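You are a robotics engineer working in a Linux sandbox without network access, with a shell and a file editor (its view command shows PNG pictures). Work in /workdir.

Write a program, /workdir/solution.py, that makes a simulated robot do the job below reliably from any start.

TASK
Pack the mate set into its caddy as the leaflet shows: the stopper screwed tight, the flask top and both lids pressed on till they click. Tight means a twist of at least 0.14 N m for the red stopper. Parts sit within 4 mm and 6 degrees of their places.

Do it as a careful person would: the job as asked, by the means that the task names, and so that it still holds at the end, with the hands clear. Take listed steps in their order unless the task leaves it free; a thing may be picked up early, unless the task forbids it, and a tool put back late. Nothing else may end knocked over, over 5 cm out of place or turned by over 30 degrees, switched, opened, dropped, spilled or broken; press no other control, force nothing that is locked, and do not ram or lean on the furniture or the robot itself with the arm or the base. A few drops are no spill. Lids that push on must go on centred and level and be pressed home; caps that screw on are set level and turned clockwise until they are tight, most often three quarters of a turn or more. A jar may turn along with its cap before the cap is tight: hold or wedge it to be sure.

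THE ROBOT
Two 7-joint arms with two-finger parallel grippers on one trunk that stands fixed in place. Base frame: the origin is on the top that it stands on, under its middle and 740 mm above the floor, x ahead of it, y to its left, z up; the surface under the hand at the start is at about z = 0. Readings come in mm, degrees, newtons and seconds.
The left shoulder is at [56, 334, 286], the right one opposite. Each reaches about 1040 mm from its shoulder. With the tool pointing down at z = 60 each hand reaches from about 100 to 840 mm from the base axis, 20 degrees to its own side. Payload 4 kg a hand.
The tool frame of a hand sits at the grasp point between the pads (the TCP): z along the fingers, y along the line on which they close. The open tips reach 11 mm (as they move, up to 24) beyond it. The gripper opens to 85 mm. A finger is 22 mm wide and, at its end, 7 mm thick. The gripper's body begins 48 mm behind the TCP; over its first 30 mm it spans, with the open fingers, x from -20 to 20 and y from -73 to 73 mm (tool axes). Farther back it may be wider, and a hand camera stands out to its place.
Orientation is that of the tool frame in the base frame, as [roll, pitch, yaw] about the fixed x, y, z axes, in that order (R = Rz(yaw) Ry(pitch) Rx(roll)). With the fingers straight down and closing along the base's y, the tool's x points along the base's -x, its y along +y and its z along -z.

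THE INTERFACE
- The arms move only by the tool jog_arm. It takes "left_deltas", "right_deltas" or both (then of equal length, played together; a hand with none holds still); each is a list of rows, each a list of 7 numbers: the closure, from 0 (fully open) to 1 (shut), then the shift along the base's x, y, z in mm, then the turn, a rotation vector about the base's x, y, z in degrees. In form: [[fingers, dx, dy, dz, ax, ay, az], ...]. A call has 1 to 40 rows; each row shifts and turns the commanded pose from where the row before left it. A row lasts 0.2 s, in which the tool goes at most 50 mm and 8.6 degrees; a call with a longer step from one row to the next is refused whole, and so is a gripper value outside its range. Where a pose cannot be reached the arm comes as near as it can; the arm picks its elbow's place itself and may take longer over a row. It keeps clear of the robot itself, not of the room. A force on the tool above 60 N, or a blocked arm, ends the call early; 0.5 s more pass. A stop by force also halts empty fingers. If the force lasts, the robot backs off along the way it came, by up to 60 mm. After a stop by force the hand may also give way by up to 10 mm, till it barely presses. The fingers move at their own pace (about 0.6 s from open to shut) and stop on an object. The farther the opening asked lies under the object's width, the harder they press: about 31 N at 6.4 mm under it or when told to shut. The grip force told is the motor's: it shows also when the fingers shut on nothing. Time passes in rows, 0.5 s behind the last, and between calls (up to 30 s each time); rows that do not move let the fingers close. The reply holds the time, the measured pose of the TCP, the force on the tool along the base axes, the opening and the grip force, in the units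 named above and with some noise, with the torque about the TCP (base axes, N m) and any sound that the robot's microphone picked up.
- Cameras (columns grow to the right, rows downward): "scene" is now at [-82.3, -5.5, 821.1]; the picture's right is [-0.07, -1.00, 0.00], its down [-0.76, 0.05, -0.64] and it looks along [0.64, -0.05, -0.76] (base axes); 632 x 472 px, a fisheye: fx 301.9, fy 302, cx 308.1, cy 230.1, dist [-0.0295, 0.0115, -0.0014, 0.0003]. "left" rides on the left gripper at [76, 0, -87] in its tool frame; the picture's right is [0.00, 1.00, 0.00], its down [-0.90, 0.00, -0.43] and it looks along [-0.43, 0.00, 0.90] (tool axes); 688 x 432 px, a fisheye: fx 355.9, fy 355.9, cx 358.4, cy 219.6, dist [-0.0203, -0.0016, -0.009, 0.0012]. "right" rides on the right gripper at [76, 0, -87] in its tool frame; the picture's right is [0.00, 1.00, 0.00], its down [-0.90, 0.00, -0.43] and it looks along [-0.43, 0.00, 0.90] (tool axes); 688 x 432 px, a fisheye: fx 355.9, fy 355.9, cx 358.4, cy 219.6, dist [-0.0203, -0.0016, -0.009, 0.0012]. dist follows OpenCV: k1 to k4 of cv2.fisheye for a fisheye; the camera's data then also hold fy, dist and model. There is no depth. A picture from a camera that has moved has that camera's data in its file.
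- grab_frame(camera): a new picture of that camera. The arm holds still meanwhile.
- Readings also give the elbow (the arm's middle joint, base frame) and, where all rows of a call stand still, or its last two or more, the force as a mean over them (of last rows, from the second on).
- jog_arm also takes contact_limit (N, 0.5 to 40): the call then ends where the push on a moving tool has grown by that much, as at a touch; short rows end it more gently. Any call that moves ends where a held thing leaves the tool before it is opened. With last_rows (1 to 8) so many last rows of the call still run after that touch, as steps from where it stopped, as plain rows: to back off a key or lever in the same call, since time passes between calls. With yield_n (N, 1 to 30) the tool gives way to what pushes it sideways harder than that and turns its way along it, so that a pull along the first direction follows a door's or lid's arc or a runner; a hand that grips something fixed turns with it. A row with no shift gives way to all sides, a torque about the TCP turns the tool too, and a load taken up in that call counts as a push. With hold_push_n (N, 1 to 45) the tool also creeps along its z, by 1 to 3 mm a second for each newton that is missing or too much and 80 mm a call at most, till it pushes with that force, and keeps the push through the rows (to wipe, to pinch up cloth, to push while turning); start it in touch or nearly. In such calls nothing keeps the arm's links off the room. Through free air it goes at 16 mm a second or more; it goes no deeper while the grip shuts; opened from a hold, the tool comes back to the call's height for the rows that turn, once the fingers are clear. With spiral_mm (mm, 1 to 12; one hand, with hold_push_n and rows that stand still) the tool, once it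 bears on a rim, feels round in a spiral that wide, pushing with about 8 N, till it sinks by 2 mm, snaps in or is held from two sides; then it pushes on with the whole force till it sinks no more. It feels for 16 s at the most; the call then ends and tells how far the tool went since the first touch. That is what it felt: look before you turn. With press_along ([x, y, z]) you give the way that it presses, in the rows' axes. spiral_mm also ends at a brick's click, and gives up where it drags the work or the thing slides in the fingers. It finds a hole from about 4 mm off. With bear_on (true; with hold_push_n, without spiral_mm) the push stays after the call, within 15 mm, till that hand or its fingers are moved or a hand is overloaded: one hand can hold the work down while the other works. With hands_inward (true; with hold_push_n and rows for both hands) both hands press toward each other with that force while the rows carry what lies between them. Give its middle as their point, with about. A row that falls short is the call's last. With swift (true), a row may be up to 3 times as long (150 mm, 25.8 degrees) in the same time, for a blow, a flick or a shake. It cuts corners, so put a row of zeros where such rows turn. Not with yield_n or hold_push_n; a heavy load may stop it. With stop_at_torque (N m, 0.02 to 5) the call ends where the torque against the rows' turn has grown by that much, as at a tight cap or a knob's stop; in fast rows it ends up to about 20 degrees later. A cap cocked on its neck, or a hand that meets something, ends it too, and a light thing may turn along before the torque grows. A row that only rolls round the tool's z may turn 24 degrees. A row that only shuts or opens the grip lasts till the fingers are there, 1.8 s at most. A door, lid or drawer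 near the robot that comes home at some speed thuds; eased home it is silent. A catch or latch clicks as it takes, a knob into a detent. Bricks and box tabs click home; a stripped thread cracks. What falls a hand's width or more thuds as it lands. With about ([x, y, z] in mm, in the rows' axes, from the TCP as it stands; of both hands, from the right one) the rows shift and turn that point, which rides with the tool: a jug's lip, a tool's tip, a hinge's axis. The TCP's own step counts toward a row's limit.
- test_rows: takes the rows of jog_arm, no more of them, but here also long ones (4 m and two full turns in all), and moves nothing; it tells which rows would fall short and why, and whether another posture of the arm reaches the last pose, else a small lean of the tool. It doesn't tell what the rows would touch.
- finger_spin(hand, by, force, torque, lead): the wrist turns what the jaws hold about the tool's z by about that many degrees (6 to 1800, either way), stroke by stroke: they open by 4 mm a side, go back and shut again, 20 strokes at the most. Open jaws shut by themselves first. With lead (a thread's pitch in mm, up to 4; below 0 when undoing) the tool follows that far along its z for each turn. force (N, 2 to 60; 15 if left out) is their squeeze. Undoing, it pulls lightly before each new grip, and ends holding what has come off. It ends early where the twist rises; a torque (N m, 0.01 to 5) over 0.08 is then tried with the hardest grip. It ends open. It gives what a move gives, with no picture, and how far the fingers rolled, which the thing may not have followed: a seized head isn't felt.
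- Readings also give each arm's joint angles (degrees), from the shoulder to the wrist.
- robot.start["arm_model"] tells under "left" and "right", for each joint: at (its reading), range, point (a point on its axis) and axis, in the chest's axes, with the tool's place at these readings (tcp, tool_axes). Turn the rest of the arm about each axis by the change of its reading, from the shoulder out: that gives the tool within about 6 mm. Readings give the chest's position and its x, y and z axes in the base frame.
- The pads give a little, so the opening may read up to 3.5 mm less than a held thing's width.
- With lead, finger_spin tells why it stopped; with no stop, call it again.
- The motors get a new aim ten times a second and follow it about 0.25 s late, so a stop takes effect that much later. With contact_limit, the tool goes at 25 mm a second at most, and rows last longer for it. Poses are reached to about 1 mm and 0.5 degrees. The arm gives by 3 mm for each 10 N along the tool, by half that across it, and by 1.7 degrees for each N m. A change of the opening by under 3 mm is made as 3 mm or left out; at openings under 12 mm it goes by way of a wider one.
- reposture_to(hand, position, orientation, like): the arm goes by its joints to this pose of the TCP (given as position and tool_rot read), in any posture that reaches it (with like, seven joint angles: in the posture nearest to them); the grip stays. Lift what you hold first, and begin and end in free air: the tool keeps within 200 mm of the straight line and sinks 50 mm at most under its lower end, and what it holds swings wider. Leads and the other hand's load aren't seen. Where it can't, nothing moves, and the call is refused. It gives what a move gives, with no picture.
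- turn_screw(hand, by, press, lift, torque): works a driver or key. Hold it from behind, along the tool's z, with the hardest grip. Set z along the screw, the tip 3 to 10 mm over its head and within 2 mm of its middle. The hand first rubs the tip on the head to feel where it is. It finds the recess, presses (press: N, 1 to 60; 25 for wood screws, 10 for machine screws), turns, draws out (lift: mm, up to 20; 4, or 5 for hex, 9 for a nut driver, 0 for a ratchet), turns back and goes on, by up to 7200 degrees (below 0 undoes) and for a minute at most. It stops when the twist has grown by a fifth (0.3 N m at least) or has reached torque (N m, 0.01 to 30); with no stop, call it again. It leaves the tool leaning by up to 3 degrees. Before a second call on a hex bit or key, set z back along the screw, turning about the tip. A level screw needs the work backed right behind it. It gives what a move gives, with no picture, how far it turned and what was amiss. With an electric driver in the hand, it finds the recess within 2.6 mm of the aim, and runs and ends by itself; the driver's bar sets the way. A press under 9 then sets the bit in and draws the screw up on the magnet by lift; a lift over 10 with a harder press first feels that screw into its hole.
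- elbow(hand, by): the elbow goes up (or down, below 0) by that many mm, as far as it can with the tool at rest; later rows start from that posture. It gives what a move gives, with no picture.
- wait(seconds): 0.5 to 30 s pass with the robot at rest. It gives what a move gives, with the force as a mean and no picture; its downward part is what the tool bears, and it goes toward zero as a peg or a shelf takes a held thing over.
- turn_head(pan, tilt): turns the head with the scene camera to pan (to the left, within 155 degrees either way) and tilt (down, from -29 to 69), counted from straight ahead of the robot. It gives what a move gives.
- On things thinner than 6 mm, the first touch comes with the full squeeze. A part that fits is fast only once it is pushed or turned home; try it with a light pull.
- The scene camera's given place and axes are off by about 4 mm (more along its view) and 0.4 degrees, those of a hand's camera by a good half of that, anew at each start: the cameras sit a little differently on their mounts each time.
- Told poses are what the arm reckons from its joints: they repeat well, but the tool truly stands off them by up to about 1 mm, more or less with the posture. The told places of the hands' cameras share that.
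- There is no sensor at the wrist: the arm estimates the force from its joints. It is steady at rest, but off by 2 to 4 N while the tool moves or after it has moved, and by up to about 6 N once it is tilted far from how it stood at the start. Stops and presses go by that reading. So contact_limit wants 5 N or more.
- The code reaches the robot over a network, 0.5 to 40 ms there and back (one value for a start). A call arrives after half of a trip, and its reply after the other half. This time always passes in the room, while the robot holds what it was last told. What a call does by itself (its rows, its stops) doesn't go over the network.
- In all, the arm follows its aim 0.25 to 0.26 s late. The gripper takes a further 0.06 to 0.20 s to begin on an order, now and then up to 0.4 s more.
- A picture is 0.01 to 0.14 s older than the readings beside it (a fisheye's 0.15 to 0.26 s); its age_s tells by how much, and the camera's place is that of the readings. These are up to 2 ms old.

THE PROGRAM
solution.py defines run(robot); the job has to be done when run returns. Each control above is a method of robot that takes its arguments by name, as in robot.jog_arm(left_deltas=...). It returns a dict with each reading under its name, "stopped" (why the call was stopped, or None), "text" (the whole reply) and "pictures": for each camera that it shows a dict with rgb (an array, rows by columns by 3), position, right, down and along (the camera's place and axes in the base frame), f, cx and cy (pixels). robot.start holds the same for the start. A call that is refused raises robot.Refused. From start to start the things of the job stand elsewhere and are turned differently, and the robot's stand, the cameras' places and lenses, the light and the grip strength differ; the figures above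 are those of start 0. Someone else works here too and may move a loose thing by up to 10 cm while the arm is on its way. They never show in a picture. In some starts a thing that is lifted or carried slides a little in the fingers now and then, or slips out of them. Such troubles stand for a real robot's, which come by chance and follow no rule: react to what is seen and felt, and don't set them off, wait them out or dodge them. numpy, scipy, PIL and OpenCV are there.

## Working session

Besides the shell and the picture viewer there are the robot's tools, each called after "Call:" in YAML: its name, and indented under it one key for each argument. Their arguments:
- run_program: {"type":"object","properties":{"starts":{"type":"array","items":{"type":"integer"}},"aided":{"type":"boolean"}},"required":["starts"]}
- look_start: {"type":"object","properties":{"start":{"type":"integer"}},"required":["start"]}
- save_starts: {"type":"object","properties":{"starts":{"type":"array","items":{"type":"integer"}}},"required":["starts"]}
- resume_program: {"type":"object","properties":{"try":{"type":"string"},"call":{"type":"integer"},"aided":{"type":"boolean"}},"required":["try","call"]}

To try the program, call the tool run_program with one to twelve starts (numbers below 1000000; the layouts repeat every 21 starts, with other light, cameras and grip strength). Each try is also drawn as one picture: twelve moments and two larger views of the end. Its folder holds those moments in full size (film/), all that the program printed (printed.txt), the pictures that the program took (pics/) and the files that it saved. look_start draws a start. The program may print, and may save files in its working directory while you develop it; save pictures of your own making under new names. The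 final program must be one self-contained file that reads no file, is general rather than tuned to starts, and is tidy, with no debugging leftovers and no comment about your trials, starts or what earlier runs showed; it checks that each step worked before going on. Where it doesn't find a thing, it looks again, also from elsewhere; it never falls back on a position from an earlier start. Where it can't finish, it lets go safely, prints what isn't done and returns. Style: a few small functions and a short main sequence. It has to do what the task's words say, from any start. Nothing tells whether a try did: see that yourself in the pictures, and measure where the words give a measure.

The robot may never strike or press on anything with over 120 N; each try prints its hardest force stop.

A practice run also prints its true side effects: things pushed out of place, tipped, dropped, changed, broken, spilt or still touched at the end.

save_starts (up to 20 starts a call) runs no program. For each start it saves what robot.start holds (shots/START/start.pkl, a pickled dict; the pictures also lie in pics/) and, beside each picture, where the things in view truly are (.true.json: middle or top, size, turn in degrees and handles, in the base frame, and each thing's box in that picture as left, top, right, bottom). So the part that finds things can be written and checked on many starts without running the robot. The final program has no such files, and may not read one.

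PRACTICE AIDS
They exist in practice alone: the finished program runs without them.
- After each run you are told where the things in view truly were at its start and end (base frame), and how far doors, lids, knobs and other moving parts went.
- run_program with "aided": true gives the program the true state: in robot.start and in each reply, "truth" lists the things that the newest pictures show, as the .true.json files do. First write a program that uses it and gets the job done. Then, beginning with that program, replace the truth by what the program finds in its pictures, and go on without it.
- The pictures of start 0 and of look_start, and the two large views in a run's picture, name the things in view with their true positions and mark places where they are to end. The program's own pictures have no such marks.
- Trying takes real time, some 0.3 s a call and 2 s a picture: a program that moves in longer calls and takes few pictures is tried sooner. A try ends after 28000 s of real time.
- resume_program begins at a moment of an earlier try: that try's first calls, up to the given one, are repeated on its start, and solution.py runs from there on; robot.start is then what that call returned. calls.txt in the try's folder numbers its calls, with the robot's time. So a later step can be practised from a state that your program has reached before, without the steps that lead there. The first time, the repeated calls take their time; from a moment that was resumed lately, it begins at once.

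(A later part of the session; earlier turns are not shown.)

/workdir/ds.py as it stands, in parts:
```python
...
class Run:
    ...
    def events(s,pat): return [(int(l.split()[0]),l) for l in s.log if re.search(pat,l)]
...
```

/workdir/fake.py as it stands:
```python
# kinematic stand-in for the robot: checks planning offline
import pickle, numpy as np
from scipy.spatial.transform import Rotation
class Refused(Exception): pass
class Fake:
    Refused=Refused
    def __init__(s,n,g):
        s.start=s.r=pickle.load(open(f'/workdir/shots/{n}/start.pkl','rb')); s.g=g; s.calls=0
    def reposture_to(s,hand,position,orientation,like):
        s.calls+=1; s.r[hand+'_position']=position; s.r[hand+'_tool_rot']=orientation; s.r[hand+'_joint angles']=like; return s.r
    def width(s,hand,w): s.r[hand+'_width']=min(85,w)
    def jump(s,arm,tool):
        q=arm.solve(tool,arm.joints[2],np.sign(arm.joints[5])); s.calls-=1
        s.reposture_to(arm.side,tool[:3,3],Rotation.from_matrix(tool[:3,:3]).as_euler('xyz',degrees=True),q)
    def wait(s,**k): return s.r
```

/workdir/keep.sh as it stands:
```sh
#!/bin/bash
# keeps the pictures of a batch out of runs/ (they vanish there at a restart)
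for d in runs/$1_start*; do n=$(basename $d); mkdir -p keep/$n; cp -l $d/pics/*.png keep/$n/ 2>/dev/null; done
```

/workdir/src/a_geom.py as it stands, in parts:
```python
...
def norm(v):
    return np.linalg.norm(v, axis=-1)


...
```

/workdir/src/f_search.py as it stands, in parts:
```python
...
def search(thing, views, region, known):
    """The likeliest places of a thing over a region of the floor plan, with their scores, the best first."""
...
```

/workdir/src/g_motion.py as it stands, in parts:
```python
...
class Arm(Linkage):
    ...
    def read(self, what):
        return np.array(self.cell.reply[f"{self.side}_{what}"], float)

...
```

```bash
cd /workdir; ./keep.sh 031; cat lg.sh ev.sh ev2.sh; cat devwrap.py; ls runs/031_start90 | head -20
```

```text
#!/bin/bash
# lg.sh RUN [from [to]] : compact log
awk -v a=${2:-0} -v b=${3:-99999} '$1>=a && $1<=b' runs/$1/log.txt | grep -v -E "^ *[0-9]+ +[0-9.]+ (wait|grab_f)" | sed -E 's/ +/ /g; s/\[ /[/g' | uniq -c | sed -E 's/^ +1 +//' | cut -c1-${W:-220}
#!/bin/bash
# ev.sh RUN [from [to]] : events only
./lg.sh "$@" | grep -v -E "^ *([0-9]+ +)?[0-9]+ [0-9.]+ (repost|jog_ar|turn_h)" | sed -E 's/np.int64//g; s/\([0-9.]+s\)//' | awk '/ search /{s=1} / identify |SETBACK|plan_/{s=0} !(s && / fit /)'
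#!/bin/bash
# ev2.sh RUN a b : all lines but fit spam
./lg.sh "$@" | sed -E 's/np.int64//g; s/\([0-9.]+s\)//; s/STOP stopped in row ([0-9]+).*/STOP \1/' | awk '/ search /{print; s=1; next} / identify |SETBACK|plan_/{s=0} !(s && / fit /)'


# ======== development wrapper (not part of the program)
import pickle, sys, time, traceback
np.set_printoptions(precision=1, suppress=True, linewidth=220)
_N={'flask':'blue flask','stopper':'red stopper','flask top':'flask top','green tin':'green yerba tin','white tin':'white sugar tin','green lid':'green tin lid','white lid':'white tin lid','gourd':'small gourd','straw':'metal straw','brush':'straw brush','caddy':'mate caddy','leaflet':'mate set leaflet'}
_S=dict(truth={},clock=0,calls=[],f=None,n=0,pics=0,cell=None,cpu=0.0)
def _log(*a):
    if _S['f']: print(f"{_S['n']:4d} {_S['clock']:6.1f}",*a,file=_S['f'],flush=True)
def _stack():
    f=sys._getframe(2); o=[]
    while f:
        if f.f_code.co_name not in('do','jog','call','persist','run','_run','wrapped','<module>','<genexpr>','<listcomp>','<lambda>'): o.append(f.f_code.co_name)
        if f.f_code.co_name=='_run': break
        f=f.f_back
    return '>'.join(o[::-1][-4:])
class _Spy:
    def __init__(s,robot): s.robot,s.start,s.Refused=robot,robot.start,robot.Refused
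    def __getattr__(s,name):
        def call(**kw):
            _S['n']+=1
            if _S['clock']>1900: raise RuntimeError('too long')
            try: r=getattr(s.robot,name)(**kw)
            except s.Refused as e:
                _S['calls'].append((name,kw,str(e))); _log(name,_stack(),'REFUSED',str(e)[:300]); raise
            keep={k:v for k,v in r.items() if k!='pictures'}
            keep['pictures']={k:dict(p,rgb=_S['pics']+i) for i,(k,p) in enumerate((r.get('pictures') or {}).items())}; _S['pics']+=len(keep['pictures'])
            _S['calls'].append((name,kw,keep)); _S['clock']=r.get('clock',_S['clock'])
            if r.get('pictures'): _S['truth'].update({t['name']:t for t in r.get('truth') or []})
            side=kw.get('hand') or ('left' if 'left_deltas' in kw else 'right' if 'right_deltas' in kw else None)
            t=f"{side[0]} p{np.array(r[side+'_position'])} F{np.array(r[side+'_wrist_force'])} w{r[side+'_width']}" if side else kw.get('camera','')
            if name=='reposture_to': t+=f" q{np.round(r[side+'_joint angles']).astype(int)}"
            _log(name[:6],_stack(),t,*(['STOP',str(r['stopped'])[:260]] if r.get('stopped') else []),*(['HEARD',r['heard']] if r.get('heard') else []))
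            if name=='finger_spin' or 'spiral_mm' in kw: _log('TEXT',r['text'][:200],'...',r['text'][-500:].replace('\n',' '))
            return r
        return call
def _vs(thing,place):
    t=_S['truth'].get(_N[thing.name]); m=apply(place,[UP*thing.height/2])[0]; s=f"{m} T{angle(place[:3,2],UP):.0f}"
    return s+(f" err{m-t['centre']} t{t['tilt']}" if t else '')
_O={}
def _wrap(name,tell):
    inner=_O[name]=globals()[name]
    def wrapped(*a,**k):
        t0=time.process_time(); r=inner(*a,**k); s=tell(r,*a,**k)
        if s: _log(f'  {name}',s,f'({time.process_time()-t0:.1f}s)')
        return r
    globals()[name]=wrapped
def _caller(): return sys._getframe(3).f_code.co_name
_wrap('fit',lambda r,th,p,v,*a,**k: None if _caller() in('identify','measure_grip','measured','<listcomp>','seen_at_seat') else f"{th.name} v{len(v)} share {r[1]:.2f} {_vs(th,r[0])}"+(f" mount {r[2][:3,3]} {Rotation.from_matrix(r[2][:3,:3]).as_rotvec(degrees=True).round(2).tolist()}" if k.get('mount_give') else ''))
_wrap('search',lambda r,th,v,*a: f"{th.name} v{len(v)} {np.round(r[1],2).tolist()} {_vs(th,r[0][0])}")
_wrap('identify',lambda r,c,th,v,**k: f"{th.name} {_vs(th,th.place)} share {_O['fit'](th,th.place,v,(1,1,1,1,1,1),c.solids(th),**k)[1]:.2f} like {score(th,th.place[None],v,relief(c.things(th)))[0]:.2f}"+(f" mount {r[:3,3]} {Rotation.from_matrix(r[:3,:3]).as_rotvec(degrees=True).round(2).tolist()}" if k else ''))
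_wrap('seen_at_seat',lambda r,c,th,v: f"{th.name} {r} {th.packed} {_vs(th,th.place)} like {evidence(th,th.place[None],v)[0]:.2f} off {(np.linalg.inv(seat_of(c,th).place)@th.place)[:3,3]}" if hasattr(v[0],'free') else None)
def _world(r,c):
    if 'logname' not in _S: pickle.dump(dict(bare=c.bare,table=c.table.place,clutter=[(s.place,s.half) for s in c.clutter+c.cloth.solids()],cloth=c.cloth.low,places={t.name:t.place for t in c.things()}),open('world.pkl','wb'))
    return ' '.join(f"clutter {s.place[:2,3]} {s.half}" for s in c.clutter+c.cloth.solids())+f" table {c.table.place[:2,3]}"
_wrap('survey',_world)
_wrap('measure_grip',lambda r,arm,v,g: f"{arm.load.name} share {r:.2f} grip {arm.grip[:3,3]} was {g[:3,3]} tilted {angle(arm.grip[:3,2],g[:3,2]):.1f} {_vs(arm.load,v.tool@arm.grip)}")
_wrap('plan_move',lambda r,c,p,*a: f"{p.name} "+(f"{r[0].side} {tuple(map(int,r[1].kind[1:]))} h{r[1].tool[2,3]:.0f} cost {r[1].cost:.1f} {'DRAW' if r[2] is None else 'SPARE '+str(r[2].place[:3,3]) if r[2].host is None else ''}" if r else 'NONE'))
_wrap('plan_screwing',lambda r,c: f"turner {r[0].side} {tuple(map(int,r[2].kind[1:]))} h{r[2].tool[2,3]:.0f}" if r else 'NONE')
def _setback(self,*a): Exception.__init__(self,*a); _log('SETBACK',*a)
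Setback.__init__=_setback
_run0=run

def _run(robot):
    _S['f']=open(_S.get('logname','log.txt'),'w'); t0=time.time()
    import threading, os
    def bark():
        _log('WATCHDOG'); print('WATCHDOG',flush=True); pickle.dump((start,_S['calls']),open('calls.pkl','wb')); os._exit(3)
    dog=threading.Timer(6000,bark); dog.daemon=True; dog.start(); cv2.setNumThreads(1)
    try:
        import ctypes
            for n in ('openblas_set_num_threads','openblas_set_num_threads64_','scipy_openblas_set_num_threads64_'):
                with suppress(AttributeError): getattr(ctypes.CDLL(l),n)(1)
    except Exception: pass
    start={k:v for k,v in robot.start.items() if k!='pictures'}
    try: _run0(_Spy(robot))
    except Exception: _log(traceback.format_exc()); print(traceback.format_exc()[-700:])
    finally:
        if 'logname' not in _S: pickle.dump((start,_S['calls']),open('calls.pkl','wb'))
        print(f"clock {_S['clock']:.0f} real {time.time()-t0:.0f} cpu {time.process_time():.0f} calls {_S['n']} pics {_S['pics']} MB {__import__('resource').getrusage(0).ru_maxrss//1024}"); dog.cancel()
run=_run
calls.pkl
calls.txt
film
film.png
log.txt
pics
printed.txt
solution.py
world.pkl
```

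View /workdir/runs/031_start90/film.png

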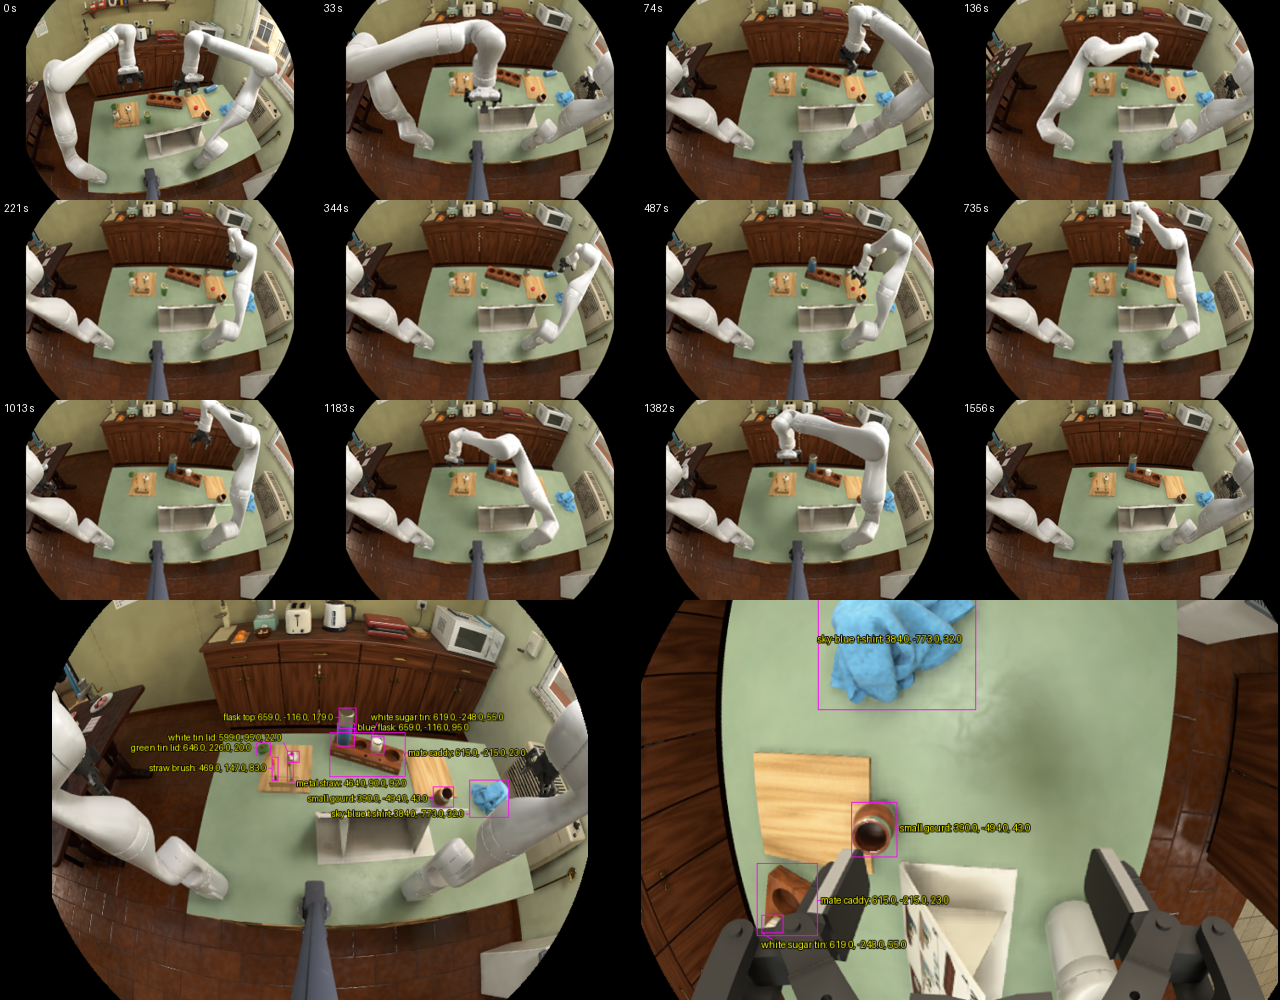

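```bash
cd /workdir; grep -n -E "SETBACK|plan_move" runs/031_start90/log.txt | cut -c1-150 | head -40
```

```text
114:  83  185.1   plan_move flask right (105, 180) h82 cost 3.7 SPARE [398.7  40.4  29. ] (19.3s)
125:  91  222.4   plan_move flask right (105, 180) h82 cost 3.7 SPARE [241.6 226.4  29. ] (18.2s)
137: 101  262.3 SETBACK the flask slipped out of the fingers
158: 119  297.6   plan_move flask right (75, 0) h87 cost 4.1  (15.2s)
169: 127  325.2   plan_move flask right (125, 180) h79 cost 4.2 SPARE [269.7  85.3  29. ] (15.3s)
186: 141  372.0 SETBACK the flask slipped out of the fingers
203: 155  397.3   plan_move flask right (62, 180) h92 cost 3.2  (11.7s)
214: 163  421.6   plan_move flask right (75, 0) h87 cost 4.1  (11.9s)
248: 190  478.4   plan_move stopper right (0, 0) h40 cost 2.3  (1.2s)
260: 199  496.5   plan_move stopper right (0, 0) h40 cost 2.3  (0.6s)
339: 249  662.1   plan_move flask top right (12, 0) h47 cost 1.0  (1.4s)
353: 260  687.2   plan_move flask top right (12, 180) h47 cost 1.0  (0.8s)
398: 294  735.0   plan_move white tin right (12, 180) h69 cost 0.9  (0.7s)
411: 304  752.2   plan_move white tin right (12, 180) h73 cost 1.2  (0.8s)
446: 330  794.6   plan_move green tin right (25, 180) h70 cost 1.2  (1.1s)
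458: 339  811.1   plan_move green tin right (25, 180) h70 cost 1.2  (0.8s)
479: 356  845.5 SETBACK the green tin has shifted in the fingers
483: 359  851.6 SETBACK the green tin slipped out of the fingers
504: 377  887.3   plan_move green tin right (110, 180) h17 cost 0.6 DRAW (22.2s)
515: 385  921.8   plan_move green tin right (110, 180) h17 cost 0.6 DRAW (18.9s)
531: 399  972.3   plan_move green tin right (105, 180) h42 cost 3.8 SPARE [ 545.5 -151.2   26. ] (19.2s)
540: 406 1001.0 SETBACK the green tin isn't where it was
588: 445 1072.8   plan_move green tin left (50, 180) h87 cost 3.5 SPARE [252. 136.   0.] (14.8s)
599: 454 1107.5 SETBACK the green tin isn't where it was
643: 489 1168.9   plan_move green tin right (37, 180) h75 cost 1.7  (4.3s)
656: 500 1196.3 SETBACK the green tin isn't where it was
698: 533 1249.6   plan_move green tin left (50, 180) h46 cost 2.9 SPARE [564. 292.   0.] (12.3s)
709: 542 1280.7 SETBACK the green tin isn't where it was
762: 580 1344.3   plan_move green tin right (37, 180) h75 cost 1.7  (3.7s)
776: 592 1376.1 SETBACK the green tin isn't where it was
832: 633 1456.8   plan_move green tin left (50, 180) h46 cost 2.9 SPARE [564. 286.   0.] (12.6s)
843: 642 1489.5 SETBACK the green tin isn't where it was
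```

```bash
cd /workdir; ./ev2.sh 031_start90 339 407 | cut -c1-200
```

```text
339 811.1 search green tin v2 [0.48, 0.43, 0.32, 0.29] [456.8 -47.5 53.5] T1 err[0.8 0.5 3.5] t0 
339 811.1 identify green tin [456.1 -47.2 51.5] T0 err[0.1 0.8 1.5] t0 share 0.86 like 0.49 
339 811.1 plan_move green tin right (25, 180) h70 cost 1.2 
340 815.5 jog_ar move>pick>reach_for>fingers r p[461.1 -43.4 174.2] F[2. 1.6 -0.3] w70.3
341 818.7 repost reach_for>go>travel>hop r p[437.7 -20. 139.3] F[1.3 1.3 -0.5] w70.3 q[53 39 -1 88 27 64 56]
343 819.7 fit green tin v3 share 0.84 [456.1 -47.2 51.2] T0 err[0.1 0.8 1.2] t0 
344 821.1 jog_ar move>pick>reach_for>slide r p[443.1 -28.4 115.7] F[0. 1.6 0.4] w70.3
345 823.8 jog_ar move>pick>reach_for>slide r p[454.6 -45.8 71. ] F[3.2 0.7 -1.8] w70.3
346 825.4 jog_ar move>pick>reach_for>fingers r p[454.5 -45.8 71.1] F[2.9 0.6 -2.1] w51.6
347 827.6 jog_ar pack>move>pick>slide r p[454.9 -45.6 121.2] F[0.4 1.6 -0.2] w46.3
349 828.6 measure_grip green tin share 0.42 grip [28.8 -0. 63.6] was [27.7 0. 64.3] tilted 0.3 [455.5 -46.2 101.4] T1 err[0.5 0.8 47.4] t0 
350 832.3 repost carry>go>travel>hop r p[513.3 -75.9 223.3] F[1.4 0.5 -3.2] w46.3 q[38 34 0 76 15 74 14]
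351 835.2 repost carry>go>travel>hop r p[546.5 -116.4 344.1] F[2.4 1. -2.1] w46.3 q[26 29 2 61 2 88 -29]
352 838.3 repost carry>go>travel>hop r p[588.3 -140.7 327.7] F[1.8 0.3 -1.7] w46.3 q[15 28 1 67 -10 76 -75]
353 841.3 repost carry>go>travel>hop r p[638.1 -185.9 325.4] F[0.6 1.1 -1.9] w46.3 q[5 28 2 72 -23 66 -122]
354 844.4 jog_ar put>insert>line_up>slide r p[638.3 -185.8 151.4] F[1.2 0.7 -1.1] w46.3
356 845.5 measure_grip green tin share 0.40 grip [30.2 -0. 62.6] was [28.8 -0. 63.6] tilted 1.3 [638.4 -185.3 131.9] T2 err[-0.6 -0.3 47.9] t1 
356 845.5 SETBACK the green tin has shifted in the fingers
357 847.8 jog_ar recover>slide r p[638.2 -185.5 202. ] F[0.4 3.2 -2.3] w46.3
358 850.1 repost carry>go>travel>hop r p[638.2 -185.6 325.9] F[4.5 1.3 -1.9] w46.3 q[3 27 0 73 -23 64 -121]
359 851.6 jog_ar put>insert>line_up>slide r p[638.4 -185.4 249.3] F[2.2 0.1 0.5] w20.9 STOP 6
359 851.6 SETBACK the green tin slipped out of the fingers
360 853.0 jog_ar recover>find_again>fingers l p[226.3 615.6 373. ] F[-2.4 0.1 -0.4] w85.2
361 854.7 jog_ar recover>find_again>fingers r p[638.4 -185.3 249.4] F[2.6 0. 0.2] w84.7
362 858.0 repost look_at>go>travel>hop r p[602.2 -178.7 286.5] F[3.2 0.7 -2.6] w84.7 q[9 29 -1 73 -12 70 -65]
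363 861.3 repost look_at>go>travel>hop r p[572.2 -199.2 339.6] F[2.4 0.8 -1.8] w84.7 q[14 28 0 63 1 86 -15]
366 865.3 repost look_at>go>travel>hop r p[573.2 -193.6 340. ] F[2. -0.1 -1.2] w84.7 q[14 29 -1 62 1 86 26]
367 868.1 repost look_at>go>travel>hop r p[574.1 -187.9 340.3] F[3.2 1.3 -0.6] w84.7 q[14 29 -3 61 1 87 66]
368 870.9 repost look_at>go>travel>hop r p[575.6 -181.6 340. ] F[2.1 0.4 -1.4] w84.7 q[13 30 -4 61 1 86 107]
369 873.6 repost look_at>go>travel>hop r p[576.3 -174.9 339.9] F[2.5 0.6 -0.9] w84.7 q[14 30 -2 60 0 87 149]
371 874.7 search green tin v2 [0.48, 0.48, 0.47, 0.47] [668.7 -192.7 59.8] T82 err[12.7 -3.7 -10.2] t114 
372 877.9 repost look_at>go>travel>hop r p[584.4 -164.3 339. ] F[2.2 1.4 -0.4] w84.7 q[18 31 -3 58 5 87 108]
373 880.7 repost look_at>go>travel>hop r p[592.6 -152.3 341.3] F[2.7 0.9 -0.7] w84.7 q[22 32 -2 57 10 87 66]
374 883.5 repost look_at>go>travel>hop r p[600.7 -138.6 345.5] F[1.5 -0.6 -0.6] w84.7 q[27 33 0 55 14 87 25]
375 886.2 repost look_at>go>travel>hop r p[609. -122.2 351.6] F[2.8 0.4 -1.7] w84.7 q[31 35 1 53 19 87 -15]
377 887.3 search green tin v3 [0.54, 0.54, 0.5, 0.45] [655.4 -186.1 69.8] T107 err[-0.6 2.9 -0.2] t114 
377 887.3 plan_move green tin right (110, 180) h17 cost 0.6 DRAW 
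378 911.1 jog_ar move>inspect>look_round>fingers r p[609. -122. 351.7] F[2.7 0.2 -1.8] w84.7
379 915.0 repost look_at>go>travel>hop r p[662.4 -186. 239.1] F[2.1 1.2 0.1] w84.7 q[13 50 1 42 -2 91 -72]
380 916.1 repost look_at>go>travel>hop r p[661.5 -186.3 190.1] F[1.8 1. -0.1] w84.7 q[14 51 2 49 -2 83 -72]
383 920.8 repost look_at>go>travel>hop r p[625.8 -215.4 182.4] F[3.5 1.4 -2.5] w84.7 q[4 32 0 90 -18 44 -128]
385 921.8 search green tin v2 [0.47, 0.46, 0.4, 0.33] [664.8 -189. 72.6] T69 err[8.8 -0. 2.6] t114 
385 921.8 identify green tin [655. -187.9 70.8] T114 err[-1. 1.1 0.8] t114 share 0.74 like 0.42 
385 921.8 plan_move green tin right (110, 180) h17 cost 0.6 DRAW 
386 944.4 jog_ar move>drag>reach_for>fingers r p[626. -215.3 182.4] F[3.5 1.4 -2.5] w64.1
387 947.6 repost reach_for>go>travel>hop r p[636.8 -222.4 171.2] F[2.6 1.7 -0.7] w64.1 q[1 36 0 87 -25 47 -79]
388 950.7 repost reach_for>go>travel>hop r p[649.4 -228. 162.9] F[2.2 0.1 -1.1] w64.1 q[-3 39 -2 84 -29 50 -32]
389 953.9 repost reach_for>go>travel>hop r p[664.6 -235.6 157.4] F[1.4 0.8 0.6] w64.1 q[-6 42 -2 80 -34 53 16]
391 954.9 fit green tin v3 share 0.64 [655.1 -187.8 70.6] T114 err[-0.9 1.2 0.6] t114 
392 956.3 jog_ar move>drag>reach_for>slide r p[669.6 -223.9 134.8] F[1.1 -0.4 -1. ] w64.1
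393 959.0 jog_ar move>drag>reach_for>slide r p[678.8 -202. 90.4] F[1.8 0.5 -1.8] w64.1
394 960.4 jog_ar move>drag>reach_for>fingers r p[678.8 -202.1 90.7] F[1.1 1. -2.1] w52.1
395 961.7 jog_ar pack>move>drag>slide r p[678.4 -201.4 102.5] F[1.3 1.9 -2.2] w52.1
396 966.5 jog_ar pack>move>drag>slide r p[748.3 -271.8 102.3] F[2.4 0.2 -2.7] w51.6
397 969.0 jog_ar pack>move>drag>feel r p[749. -271.9 62.3] F[2.9 0.8 -1.4] w51.6
398 970.4 jog_ar move>drag>let_go>fingers r p[749. -271.9 62.4] F[2.3 1. -0.9] w63.6 HEARD thud
399 972.3 jog_ar move>drag>let_go>slide r p[735.6 -305.9 128.6] F[0.9 0.5 -2.7] w63.6
399 972.3 plan_move green tin right (105, 180) h42 cost 3.8 SPARE [545.5 -151.2 26. ] 
400 992.8 jog_ar move>inspect>look_round>fingers r p[735.5 -305.5 128.3] F[1.1 0.3 -2.9] w85.2
401 995.5 repost look_at>go>travel>hop r p[719.1 -257.7 161.7] F[2.7 1.5 -2.6] w85.2 q[6 54 0 48 0 75 -6]
404 1000.0 repost look_at>go>travel>hop r p[696.1 -286.6 155.2] F[1.8 -0.5 -0.3] w85.2 q[-3 42 0 76 -20 50 -60]
406 1001.0 search green tin v2 [0.21, 0.21, 0.2, 0.2] [712.3 -175.6 46.4] T92 err[-700.7 1.4 760.4] t90 
406 1001.0 SETBACK the green tin isn't where it was
407 1004.4 jog_ar recover>find_again>fingers l p[226.3 615.6 373. ] F[-2.6 0.1 -0.2] w85.2
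```

```bash
cd /workdir; ls keep runs | head -70; cat t_slide.py
```

```text
keep:
020_start0
020_start1
020_start13
020_start15
020_start2
020_start3
020_start4
020_start9
025_start10
025_start11
025_start12
025_start14
025_start16
025_start17
025_start18
025_start19
025_start5
025_start6
025_start7
025_start8
026_start10
026_start19
026_start21
026_start22
026_start23
026_start24
026_start25
026_start30
026_start31
026_start34
026_start36
026_start40
027_start19
027_start22
027_start24
027_start30
027_start31
027_start34
027_start36
027_start42
027_start44
027_start46
027_start51
027_start6
030_start63
030_start64
030_start65
030_start66
030_start67
030_start68
030_start69
030_start70
030_start71
030_start72
030_start73
030_start74
031_start75
031_start76
031_start77
031_start78
031_start79
031_start80
031_start81
031_start82
031_start84
031_start90
031_start94
031_start95

exec(open('bench.py').read())
n=0
for name in sorted(os.listdir('keep')):
    R=Run(name); last=None
    for i,l in R.events(r' measure_grip '):
        m=re.search(r'measure_grip (.*) share ([\d.]+) grip (\[.*?\]) was (\[.*?\]) tilted ([\d.]+) (\[.*?\]) T(\d+) err(\[.*?\]) t(\d+)',l)
        if not m: continue
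        part=m[1]; v=R.view(i); T=R.truth(i)[part]; c=apply(np.linalg.inv(v.tool),[T['centre']])[0]; n+=1
        if 'pick' in R.ctx[i]: last=c,i; 
        err=np.array(m[8][1:-1].split(),float)
        if norm(c-last[0])>2.5 or norm(err)>4.5 or abs(int(m[7])-int(m[9]))>3: print(name,i,part,R.ctx[i].split('>')[-2],'moved(tool)',c-last[0],'world',v.tool[:3,:3]@(c-last[0]),'err',err,'T',m[7],'t',m[9],'share',m[2],'w',R.reply(i)[v.side+'_width'],R.reply(last[1])[v.side+'_width'])
print(n)
```

```bash
cd /workdir; export OMP_NUM_THREADS=1 OPENBLAS_NUM_THREADS=1; cat > t_slide2.py <<'E'
exec(open('bench.py').read())
from collections import defaultdict
sh=defaultdict(list)
for name in sorted(os.listdir('keep')):
    if name<'026': continue
    R=Run(name)
    for i,l in R.events(r' measure_grip '):
        m=re.search(r'measure_grip (.*) share ([\d.]+) grip (\[.*?\]) was (\[.*?\]) tilted ([\d.]+) (\[.*?\]) T(\d+) err(\[.*?\]) t(\d+)',l)
        if not m: continue
        part=m[1]; err=np.array(m[8][1:-1].split(),float); s=float(m[2]); sh[part].append(s)
        g,w=(np.array(m[k][1:-1].split(),float) for k in (3,4))
        if s<0.55 or norm(err)>5 or norm(g-w)>6: print(name,i,part,R.ctx[i].split('>')[-2],'share',s,'err',err,'moved',round(norm(g-w)),'T',m[7],m[9])
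for k,v in sh.items(): print(k,len(v),np.percentile(v,[0,2,10,50]).round(2).tolist())
E
python t_slide2.py | cut -c1-150 | tail -90
```

```text
026_start19 484 straw line_up share 0.77 err [-15.6   5.8   0.7] moved 43 T 17 0
026_start34 426 straw line_up share 0.75 err [ -3.  -3. -25.] moved 26 T 1 0
026_start34 429 straw line_up share 0.76 err [ -6.   -5.1 -25.5] moved 29 T 2 1
026_start34 485 straw line_up share 0.54 err [1.3 3.  1.6] moved 1 T 0 2
026_start34 488 straw line_up share 0.74 err [12.6 12.7  7.7] moved 40 T 16 3
026_start40 107 flask line_up share 0.93 err [-0.2  0.6  0.3] moved 7 T 1 1
026_start40 110 flask line_up share 0.93 err [-0.6  0.1  0. ] moved 7 T 0 1
026_start40 191 stopper line_up share 0.79 err [  2.1  -6.4 -10.3] moved 12 T 2 2
027_start36 410 green tin line_up share 0.73 err [-0.5  0.4  0.4] moved 7 T 1 2
027_start36 413 green tin line_up share 0.76 err [-0.6  0.1  0.6] moved 7 T 0 1
030_start63 112 flask line_up share 0.96 err [-0.8 -0.6  0.9] moved 6 T 1 1
030_start63 115 flask line_up share 0.97 err [ 0.1 -1.   1.7] moved 6 T 1 1
030_start65 363 green tin pick share 0.5 err [ 0.3 -1.1 -6. ] moved 1 T 4 0
030_start65 368 green tin line_up share 0.47 err [ 1.3 -1.1 -5. ] moved 0 T 0 4
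030_start65 371 green tin line_up share 0.6 err [  1.7  -1.6 -16.9] moved 12 T 2 4
031_start76 292 green tin line_up share 0.81 err [ 0.3 -0.8  0.5] moved 7 T 0 0
031_start76 295 green tin line_up share 0.77 err [-0.3 -0.8  0.3] moved 7 T 0 0
031_start76 396 white lid line_up share 0.82 err [ 0.8 -0.7 -1.2] moved 6 T 0 0
031_start76 399 white lid line_up share 0.78 err [-0.2 -0.8 -1.6] moved 6 T 1 1
031_start80 249 white tin lower share 0.82 err [ 1.  -0.7  0.8] moved 25 T 2 0
031_start90 349 green tin pick share 0.42 err [ 0.5  0.8 47.4] moved 1 T 1 0
031_start90 356 green tin line_up share 0.4 err [-0.6 -0.3 47.9] moved 2 T 2 1
flask 148 [0.75, 0.79, 0.85, 0.91]
stopper 139 [0.57, 0.64, 0.72, 0.8]
flask top 132 [0.8, 0.82, 0.86, 0.92]
white tin 158 [0.58, 0.67, 0.71, 0.8]
green tin 132 [0.4, 0.49, 0.74, 0.82]
green lid 145 [0.71, 0.74, 0.77, 0.83]
white lid 127 [0.71, 0.74, 0.79, 0.84]
gourd 130 [0.55, 0.62, 0.73, 0.8]
straw 135 [0.54, 0.6, 0.66, 0.75]
brush 163 [0.65, 0.69, 0.77, 0.88]
```

```bash
cd /workdir; for r in 031_start80 031_start84; do echo == $r; grep -E "press" runs/$r/log.txt | grep -v -E "repost|fingers" | sed -E 's/ +/ /g; s/STOP stopped in row ([0-9]+).*/STOP \1/' | cut -c1-130 | tail -22; done; grep -E "lid" runs/031_start80/log.txt | grep seen_at | cut -c1-200;  grep -E "lid" runs/031_start84/log.txt | grep seen_at | cut -c1-200
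```

```text
== 031_start80
 211 492.5 jog_ar pack>press>slide l p[533.6 286.1 239.4] F[1.5 0. 2.4] w0.0
 212 494.2 jog_ar pack>press>feel l p[534.8 285.7 230. ] F[ 0.5 -0.3 2.2] w0.0 STOP 5
 213 495.6 jog_ar pack>press l p[534.5 285.7 229.9] F[ 0.4 -0.7 8. ] w0.0
 214 496.9 jog_ar pack>press l p[534.9 285.6 229.8] F[-0.9 -0.4 14.8] w0.0
 215 498.2 jog_ar pack>press l p[535.1 286.1 228.9] F[-3. -0.1 19.6] w0.0 HEARD snap
 216 499.6 jog_ar pack>press l p[535.4 286.1 228.9] F[-4.8 -0.1 26.6] w0.0
 217 500.9 jog_ar pack>press l p[535.5 286.1 228.9] F[-5.6 0. 30.1] w0.0
 218 502.4 jog_ar pack>press>slide l p[534.3 285.5 286.8] F[ 0.4 1.7 -0.3] w0.0
 372 796.6 jog_ar pack>press>slide l p[516.9 215.9 163.9] F[0. 0.9 2.6] w0.0
 373 798.3 jog_ar pack>press>feel l p[516.8 215.8 155.2] F[ 0.4 -0.2 2.8] w0.0 STOP 5
 374 799.6 jog_ar pack>press l p[517.3 215.7 155. ] F[-1.1 0.2 9. ] w0.0
 375 801.0 jog_ar pack>press l p[517.4 215.6 154.9] F[-2.3 0.7 16.1] w0.0
 376 802.3 jog_ar pack>press l p[518. 216. 154.] F[-2.9 -0.6 21.7] w0.0 HEARD snap
 377 803.6 jog_ar pack>press l p[518.3 215.7 153.9] F[-3. 1. 28.6] w0.0
 378 805.2 jog_ar pack>press>slide l p[516.4 216.3 214.5] F[ 0.7 -0.7 1.7] w0.0
 413 858.0 jog_ar pack>press>slide l p[504. 150.9 148.6] F[ 0.3 -0.7 2.8] w0.0
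 414 859.8 jog_ar pack>press>feel l p[504.6 150.2 140.3] F[ 1.7 -0.2 2.1] w0.0 STOP 5
 415 861.1 jog_ar pack>press l p[504.6 150.2 140.3] F[0.7 0.1 7.8] w0.0
 416 862.4 jog_ar pack>press l p[504.8 149.9 140.3] F[-1.6 0.2 15.6] w0.0
 417 863.7 jog_ar pack>press l p[504.9 149.7 140.2] F[-3.8 1. 23. ] w0.0
 418 865.1 jog_ar pack>press l p[504.9 149.4 139.8] F[-6.1 1.9 30.2] w0.0
 419 866.6 jog_ar pack>press>slide l p[503.8 150.6 200.3] F[ 0.3 -0.3 0. ] w0.0
== 031_start84
 222 521.2 jog_ar pack>press>feel l p[508. 166.9 230.2] F[-0.2 -0.3 1.3] w0.0 STOP 5
 223 522.6 jog_ar pack>press l p[508.4 166.8 230.1] F[-1.4 -0.1 6.9] w0.0
 224 523.9 jog_ar pack>press l p[508.2 166.6 229.9] F[-1.5 0.9 13.3] w0.0
 225 525.3 jog_ar pack>press l p[508.4 166.8 229.1] F[-3.9 1.3 19.9] w0.0 HEARD snap
 226 526.6 jog_ar pack>press l p[509. 166.6 229.2] F[-5.3 2.1 26.2] w0.0
 227 528.1 jog_ar pack>press>slide l p[507.6 167.2 289.9] F[-0.1 0.1 -1.5] w0.0
 395 964.4 jog_ar pack>press>slide l p[535.7 102. 162.2] F[ 0.6 -1. 3.5] w0.0
 396 966.1 jog_ar pack>press>feel l p[535.8 101.7 155.2] F[ 1.2 -0.8 1.7] w0.0 STOP 5
 397 967.5 jog_ar pack>press l p[536.1 101.9 155.2] F[-0.5 -0.9 6.8] w0.0
 398 968.8 jog_ar pack>press l p[536.8 101.1 155.3] F[-1.6 1.2 13.1] w0.0
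 399 970.1 jog_ar pack>press l p[537.4 101. 155.3] F[-2.6 1.7 19.1] w0.0
 400 971.5 jog_ar pack>press l p[537.5 100.8 155.3] F[-3.4 2.7 25.4] w0.0
 401 972.8 jog_ar pack>press l p[537.9 100.7 155.3] F[-4.7 3.6 30.2] w0.0
 402 974.4 jog_ar pack>press>slide l p[536.1 102.7 211.7] F[ 0.9 -0.8 0.6] w0.0
 438 1023.6 jog_ar pack>press>slide l p[563.1 41.4 146.8] F[-0.7 0.4 0.5] w0.0
 439 1025.2 jog_ar pack>press>feel l p[563.9 41. 140.2] F[-0.5 -1.2 1.1] w0.0 STOP 5
 440 1026.5 jog_ar pack>press l p[564. 40.8 140.1] F[-1. -0.8 6.6] w0.0
 441 1027.9 jog_ar pack>press l p[564.2 40.8 139.9] F[-0.9 -0.9 11.9] w0.0
 442 1029.2 jog_ar pack>press l p[564.5 40.6 140.1] F[-2.1 1.2 17.6] w0.0
 443 1030.5 jog_ar pack>press l p[564.7 40.6 139. ] F[-3.2 2. 22.7] w0.0 HEARD snap
 444 1031.9 jog_ar pack>press l p[565.3 40.3 139.1] F[-4. 3. 26.8] w0.0
 445 1033.4 jog_ar pack>press>slide l p[563.4 41.4 196.7] F[0.9 0.1 1.2] w0.0
 369  791.7   seen_at_seat green lid True True [516.9 216.1 116.7] T1 err[-0.1  0.1 -0.3] t0 like 0.58 off [ 0.4  0.2 -1. ] (0.3s)
 410  853.2   seen_at_seat white lid True True [503.8 150.4 102.4] T0 err[0.8 0.4 0.4] t0 like 0.53 off [ 0.1  0.4 -1.2] (0.3s)
 392  959.2   seen_at_seat green lid True True [536.6 101.8 116.5] T1 err[ 0.6  0.8 -0.5] t0 like 0.58 off [ 0.4  0.1 -0.5] (0.3s)
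 435 1019.0   seen_at_seat white lid True True [562.8  40.9 100.5] T1 err[-0.2  0.9 -1.5] t0 like 0.45 off [ 0.4 -0.3 -2.8] (0.3s)
```

```bash
cd /workdir; ./ev2.sh 031_start80 236 253 | cut -c1-170; sed -n 140,255p src/d_parts.py
```

```text
237 533.9 measure_grip white tin share 0.85 grip [11.1 0.3 67.5] was [10.9 0. 68. ] tilted 0.3 [340.8 47.2 93.8] T0 err[-0.2 0.2 0.8] t0 
238 536.0 repost carry>go>travel>hop l p[383.5 70.5 181.5] F[-0.9 -1.6 -1.1] w43.6 q[41 30 -1 93 5 69 16]
239 538.2 repost carry>go>travel>hop l p[504.5 148.3 164.6] F[-0.6 -1.3 -0.3] w43.6 q[25 38 0 80 5 73 19]
240 539.3 jog_ar put>insert>line_up>slide l p[503.6 149.6 149.5] F[0.9 -2. 0.4] w43.6
242 540.4 measure_grip white tin share 0.83 grip [11.3 0.4 67.8] was [11.1 0.3 67.5] tilted 0.3 [501.3 151.8 123.5] T1 err[0.3 -0.2 0.5] t0 
242 540.4 fit caddy v1 share 0.95 [495.4 184.7 22.9] T0 err[0.4 -0.3 -0.1] t0 
243 542.1 jog_ar put>insert>line_up>slide l p[504.2 148.6 122.2] F[0.8 -0.9 -0.4] w43.6
245 543.1 measure_grip white tin share 0.82 grip [11.3 0.4 67.9] was [11.1 0.3 67.5] tilted 0.3 [501.9 151.2 96.3] T0 err[-0.1 0.2 0.3] t1 
245 543.1 fit caddy v2 share 0.92 [495.4 184.6 23. ] T0 err[0.4 -0.4 0. ] t0 
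246 544.8 jog_ar put>insert>line_up>slide l p[504.4 148.7 118. ] F[1.5 -1.1 -1.3] w43.6
247 546.3 jog_ar put>insert>lower>feel l p[504.8 148.1 107.2] F[1.1 0.5 1.7] w43.6 STOP 5
249 547.4 measure_grip white tin share 0.82 grip [20.1 0.4 91.7] was [11.3 0.4 67.9] tilted 1.6 [504. 149.3 55.8] T2 err[1. -0.7 0.8] t0 
250 549.1 jog_ar put>insert>let_go>fingers l p[504.8 148.2 107.2] F[1.4 0.7 1. ] w55.1
251 551.8 jog_ar put>insert>let_go>slide l p[516.3 137. 180.2] F[0.2 0.9 1.4] w55.1
253 552.9 fit caddy v1 share 0.95 [495.4 184.7 23. ] T0 err[0.4 -0.3 -0. ] t0 
253 552.9 seen_at_seat white tin True True [503.7 149.9 56. ] T1 err[0.7 -0.1 1. ] t0 like 0.38 off [1.3 2.4 1.5] 
253 552.9 plan_move green tin left (25, 180) h70 cost 1.2 
    def radius_at(self, z):
        return np.interp(z, self.profile[:, 1], self.profile[:, 0], left=0, right=0)

    def solids(self, place=None):
        place = self.place if place is None else place
        radii, heights = self.profile.T
        wide = radii > 0.86 * self.radius
        spans = [(self.radius, heights[wide].min(), heights[wide].max()), (radii[~wide].max(initial=0), 0, self.height)]
        return [Solid(place @ pose(UP * (low + high) / 2), (r, (high - low) / 2)) for r, low, high in spans if r]

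    def balls(self, place):
        heights = np.linspace(2, self.height - 2, 2 + int(self.height / 16))
        rims = [circle(max(r - 2, 0.1), 12)[0] + UP * z for z, r in zip(heights, self.radius_at(heights))]
        return np.c_[apply(place, np.vstack(rims)), np.full(sum(map(len, rims)), 2.0)]

    def gap(self, points):
        """How far points in its own frame lie outside it."""
        corners = np.r_[[(0, 0)], self.profile, [(0, self.height)]]
        skin = np.vstack([np.linspace(a, b, 2 + int(norm(b - a))) for a, b in zip(corners, corners[1:])])
        flat = np.stack([norm(points[..., :2]), points[..., 2]], -1)
        return cKDTree(skin).query(flat)[0] * np.sign(flat[..., 0] - self.radius_at(flat[..., 1]) + 1e-6)

    def shows(self, points, eye):
        rays = points[:, None] + unit(eye - points)[:, None] * (1.5 * 1.3 ** np.arange(18))[:, None]
        return (norm(rays[..., :2]) >= self.radius_at(rays[..., 2]) - 0.3).all(1)

    def outline(self, eye):
        """The edge points that an eye sees, with their tangents; all in the part's own frame."""
        pieces = [(circle(r)[0] + UP * z, circle(r)[1]) for r, z in self.rings]
        radii, heights = self.profile.T
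        slopes = np.diff(radii) / np.diff(heights)
        grazed = np.arccos(np.clip((radii[:-1] + slopes * (eye[2] - heights[:-1])) / max(norm(eye[:2]), 1e-6), -1, 1))
        for k, a in enumerate(grazed):
            corner = np.array([*self.profile[k], a])
            spans = [(corner, np.array([*self.profile[k + 1], a]))] if 0 < a < np.pi and abs(slopes[k]) < 2 else []
            if k and tuple(self.profile[k]) not in self.rings and abs(slopes[k - 1:k + 1]).max() < 2:
                spans.append((corner, np.array([*self.profile[k], grazed[k - 1]])))
            for start, end in spans:
                count = int(round(norm((end - start) * (1, 1, radii[k])) / 2.2))
                shares = (np.arange(count)[:, None] + [[[0.5]], [[0.51]]]) / max(count, 1)
                r, z, off = (start + (end - start) * shares).T
                for a in np.arctan2(eye[1], eye[0]) + np.array([off, -off]):
                    points = np.stack([r * np.cos(a), r * np.sin(a), z], -1)
                    pieces.append((points[:, 0], unit(points[:, 1] - points[:, 0])))
        points, tangents = joined(pieces)
        return points[self.shows(points, eye)], tangents[self.shows(points, eye)]

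    def painted(self, eye):
        """The painted spots that face an eye, and their paints."""
        rings = [(circle(r, 6)[0] + UP * z, paint) for paint, coat in self.coats.items() for r, z in coat]
        spots, paints = joined((ring, np.full(len(ring), layer(paint))) for ring, paint in rings)
        wall = norm(spots[:, :2]) > self.radius_at(spots[:, 2]) - 0.5
        rank = self.shows(spots, eye) * 1 + (~wall | (angle(spots * (1, 1, 0), eye) < 62))
        return spots[rank == rank.max()], paints[rank == rank.max()]

    def around(self, eye):
        """Spots that an eye sees just beside the main paint."""
        ring = circle(self.radius + 7, 3)[0] + self.key
        sights = ring[:, None] + unit(eye - ring)[:, None] * np.arange(-150, 150, 2)[:, None]
        return ring[np.min([solid.distance(sights) for solid in self.solids(np.eye(4))], (0, 2)) > 4]

    def patterns(self, eyes):
        bins = np.minimum(angle(eyes - UP * self.height / 2, UP) // 10, 17).astype(int)
        return turn(2, np.degrees(np.arctan2(eyes[:, 1], eyes[:, 0]))), *(column[bins] for column in self.templates)

    def hull(self):
        return self.balls(self.place)[:, :3]

    def lowest(self, places):
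        slants = np.stack([-norm(places[..., :2, 2]), places[..., 2, 2]], -1)
        return places[..., 2, 3] + (slants @ self.profile.T).min(-1)

    def likelihood(self, places, under):
        afloat = np.maximum(np.abs(self.lowest(places) - under / 2) - under / 2 - 1, 0)
        tilts, odds = ((4, 12), (1, 0.8)) if self.thin else ((22, 35, 60, 105, 120), (1, 0.9, 1, 1, 0.85))
        return np.interp(angle(places[..., :3, 2], UP), tilts, odds) / (1 + (afloat / 6) ** 2)

    def stances(self):
        headings = turn(2, np.arange(0, 360, 20 if self.height < 120 else 12))
        ways = [turn(1, [0]), headings @ turn(1, 144 if "lid" in self.name else 90)]
        ways += [turn(1, [180])] if self.name in ("stopper", "flask top") else []
        return [shifted(way, UP * (BOARD / 2 - self.lowest(way[0]))) for way in ways]


def make_parts():
    lids = [Part(f"{paint} lid", 12, [(14, 26.5), (0, 13.75)],
                 [(r, 0), (r, 13.75), (8, 13.85), (8, 26), (6.7, 28)], [(r, 0), (r, 13.75), (6.7, 28)],
                 {paint: [(r - 7, 13.9), (r, 7)], "brown": [(2, 28)]}) for paint, r in (("green", 27), ("white", 23))]
    return lids + [
        Part("flask", 75, [(40, 140)],
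             [(27, 0), (29, 2), (29, 140), (25, 140.1), (25, 146.75), (19, 149), (19, 165)],
             [(27, 0), (29, 140), (25, 146.75), (19, 165), (14.75, 165)],
             {"blue": [(29, z) for z in (12, 70, 128)], "white": [(19, 157)]}),
        Part("stopper", 21, [(13.6, 29)],
             [(12, 0), (14, 2), (14, 13.5), (17.7, 13.6), (17.7, 29)], [(12, 0), (17.7, 13.6), (17.7, 29)],
             {"red": [(17.7, 21), (11, 29)], "white": [(7, 0)]}),
        Part("flask top", 53, [(12, 49.5)],
             [(29, 0), (29, 49.75), (26, 53)], [(29, 0), (29, 49.75), (26, 53)],
             {"steel": [(29, 45), (19, 53), (8, 53)]}),
        Part("green tin", 45, [(30, 89.5)],
             [(25.25, 0), (26, 2.75), (26, 89.5), (23.5, 89.6), (23.5, 100)],
             [(25.25, 0), (26, 89.5), (23.5, 100)], {"green": [(26, z) for z in (12, 45, 78)]}),
        Part("white tin", 37, [(25, 74)],
             [(21, 0), (22, 2.5), (22, 74), (19.5, 74.1), (19.5, 85)], [(21, 0), (22, 74), (19, 85)],
             {"white": [(22, 12), (22, 38), (22, 64), (10, 85)]}),
        Part("gourd", 30, [(64, 78), (21, 35)],
             [(20, 0), (28.5, 8), (32, 17), (33.3, 28), (31.8, 40), (30, 52), (27, 64.25), (26.5, 78)],
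             [(20, 0), (27, 64.25), (26.5, 78), (21.75, 78)], {"brown": [(32, 17), (31.8, 40), (30, 52)]}),
        Part("straw", 123, [(114, 133)],
             [(6, 0), (6, 32.5), (3.5, 35.5), (3.5, 112), (5.7, 114), (5.7, 133), (3.5, 135), (3.5, 168)],
             [(6, 0), (5.7, 114), (5.7, 133), (3.5, 168)],
             {"gold": [(0.1, z) for z in (117, 121, 125, 147, 154, 161)]}),
        Part("brush", 130, [(114, 147)],
             [(4.5, 0), (4.5, 49.5), (1.5, 49.6), (1.5, 108), (5.75, 114), (5.75, 147.5), (4.5, 150)],
             [(4.5, 49.5), (4.5, 150)], {"orange": [(5.75, z) for z in (118, 130, 143)]}),
    ]
```

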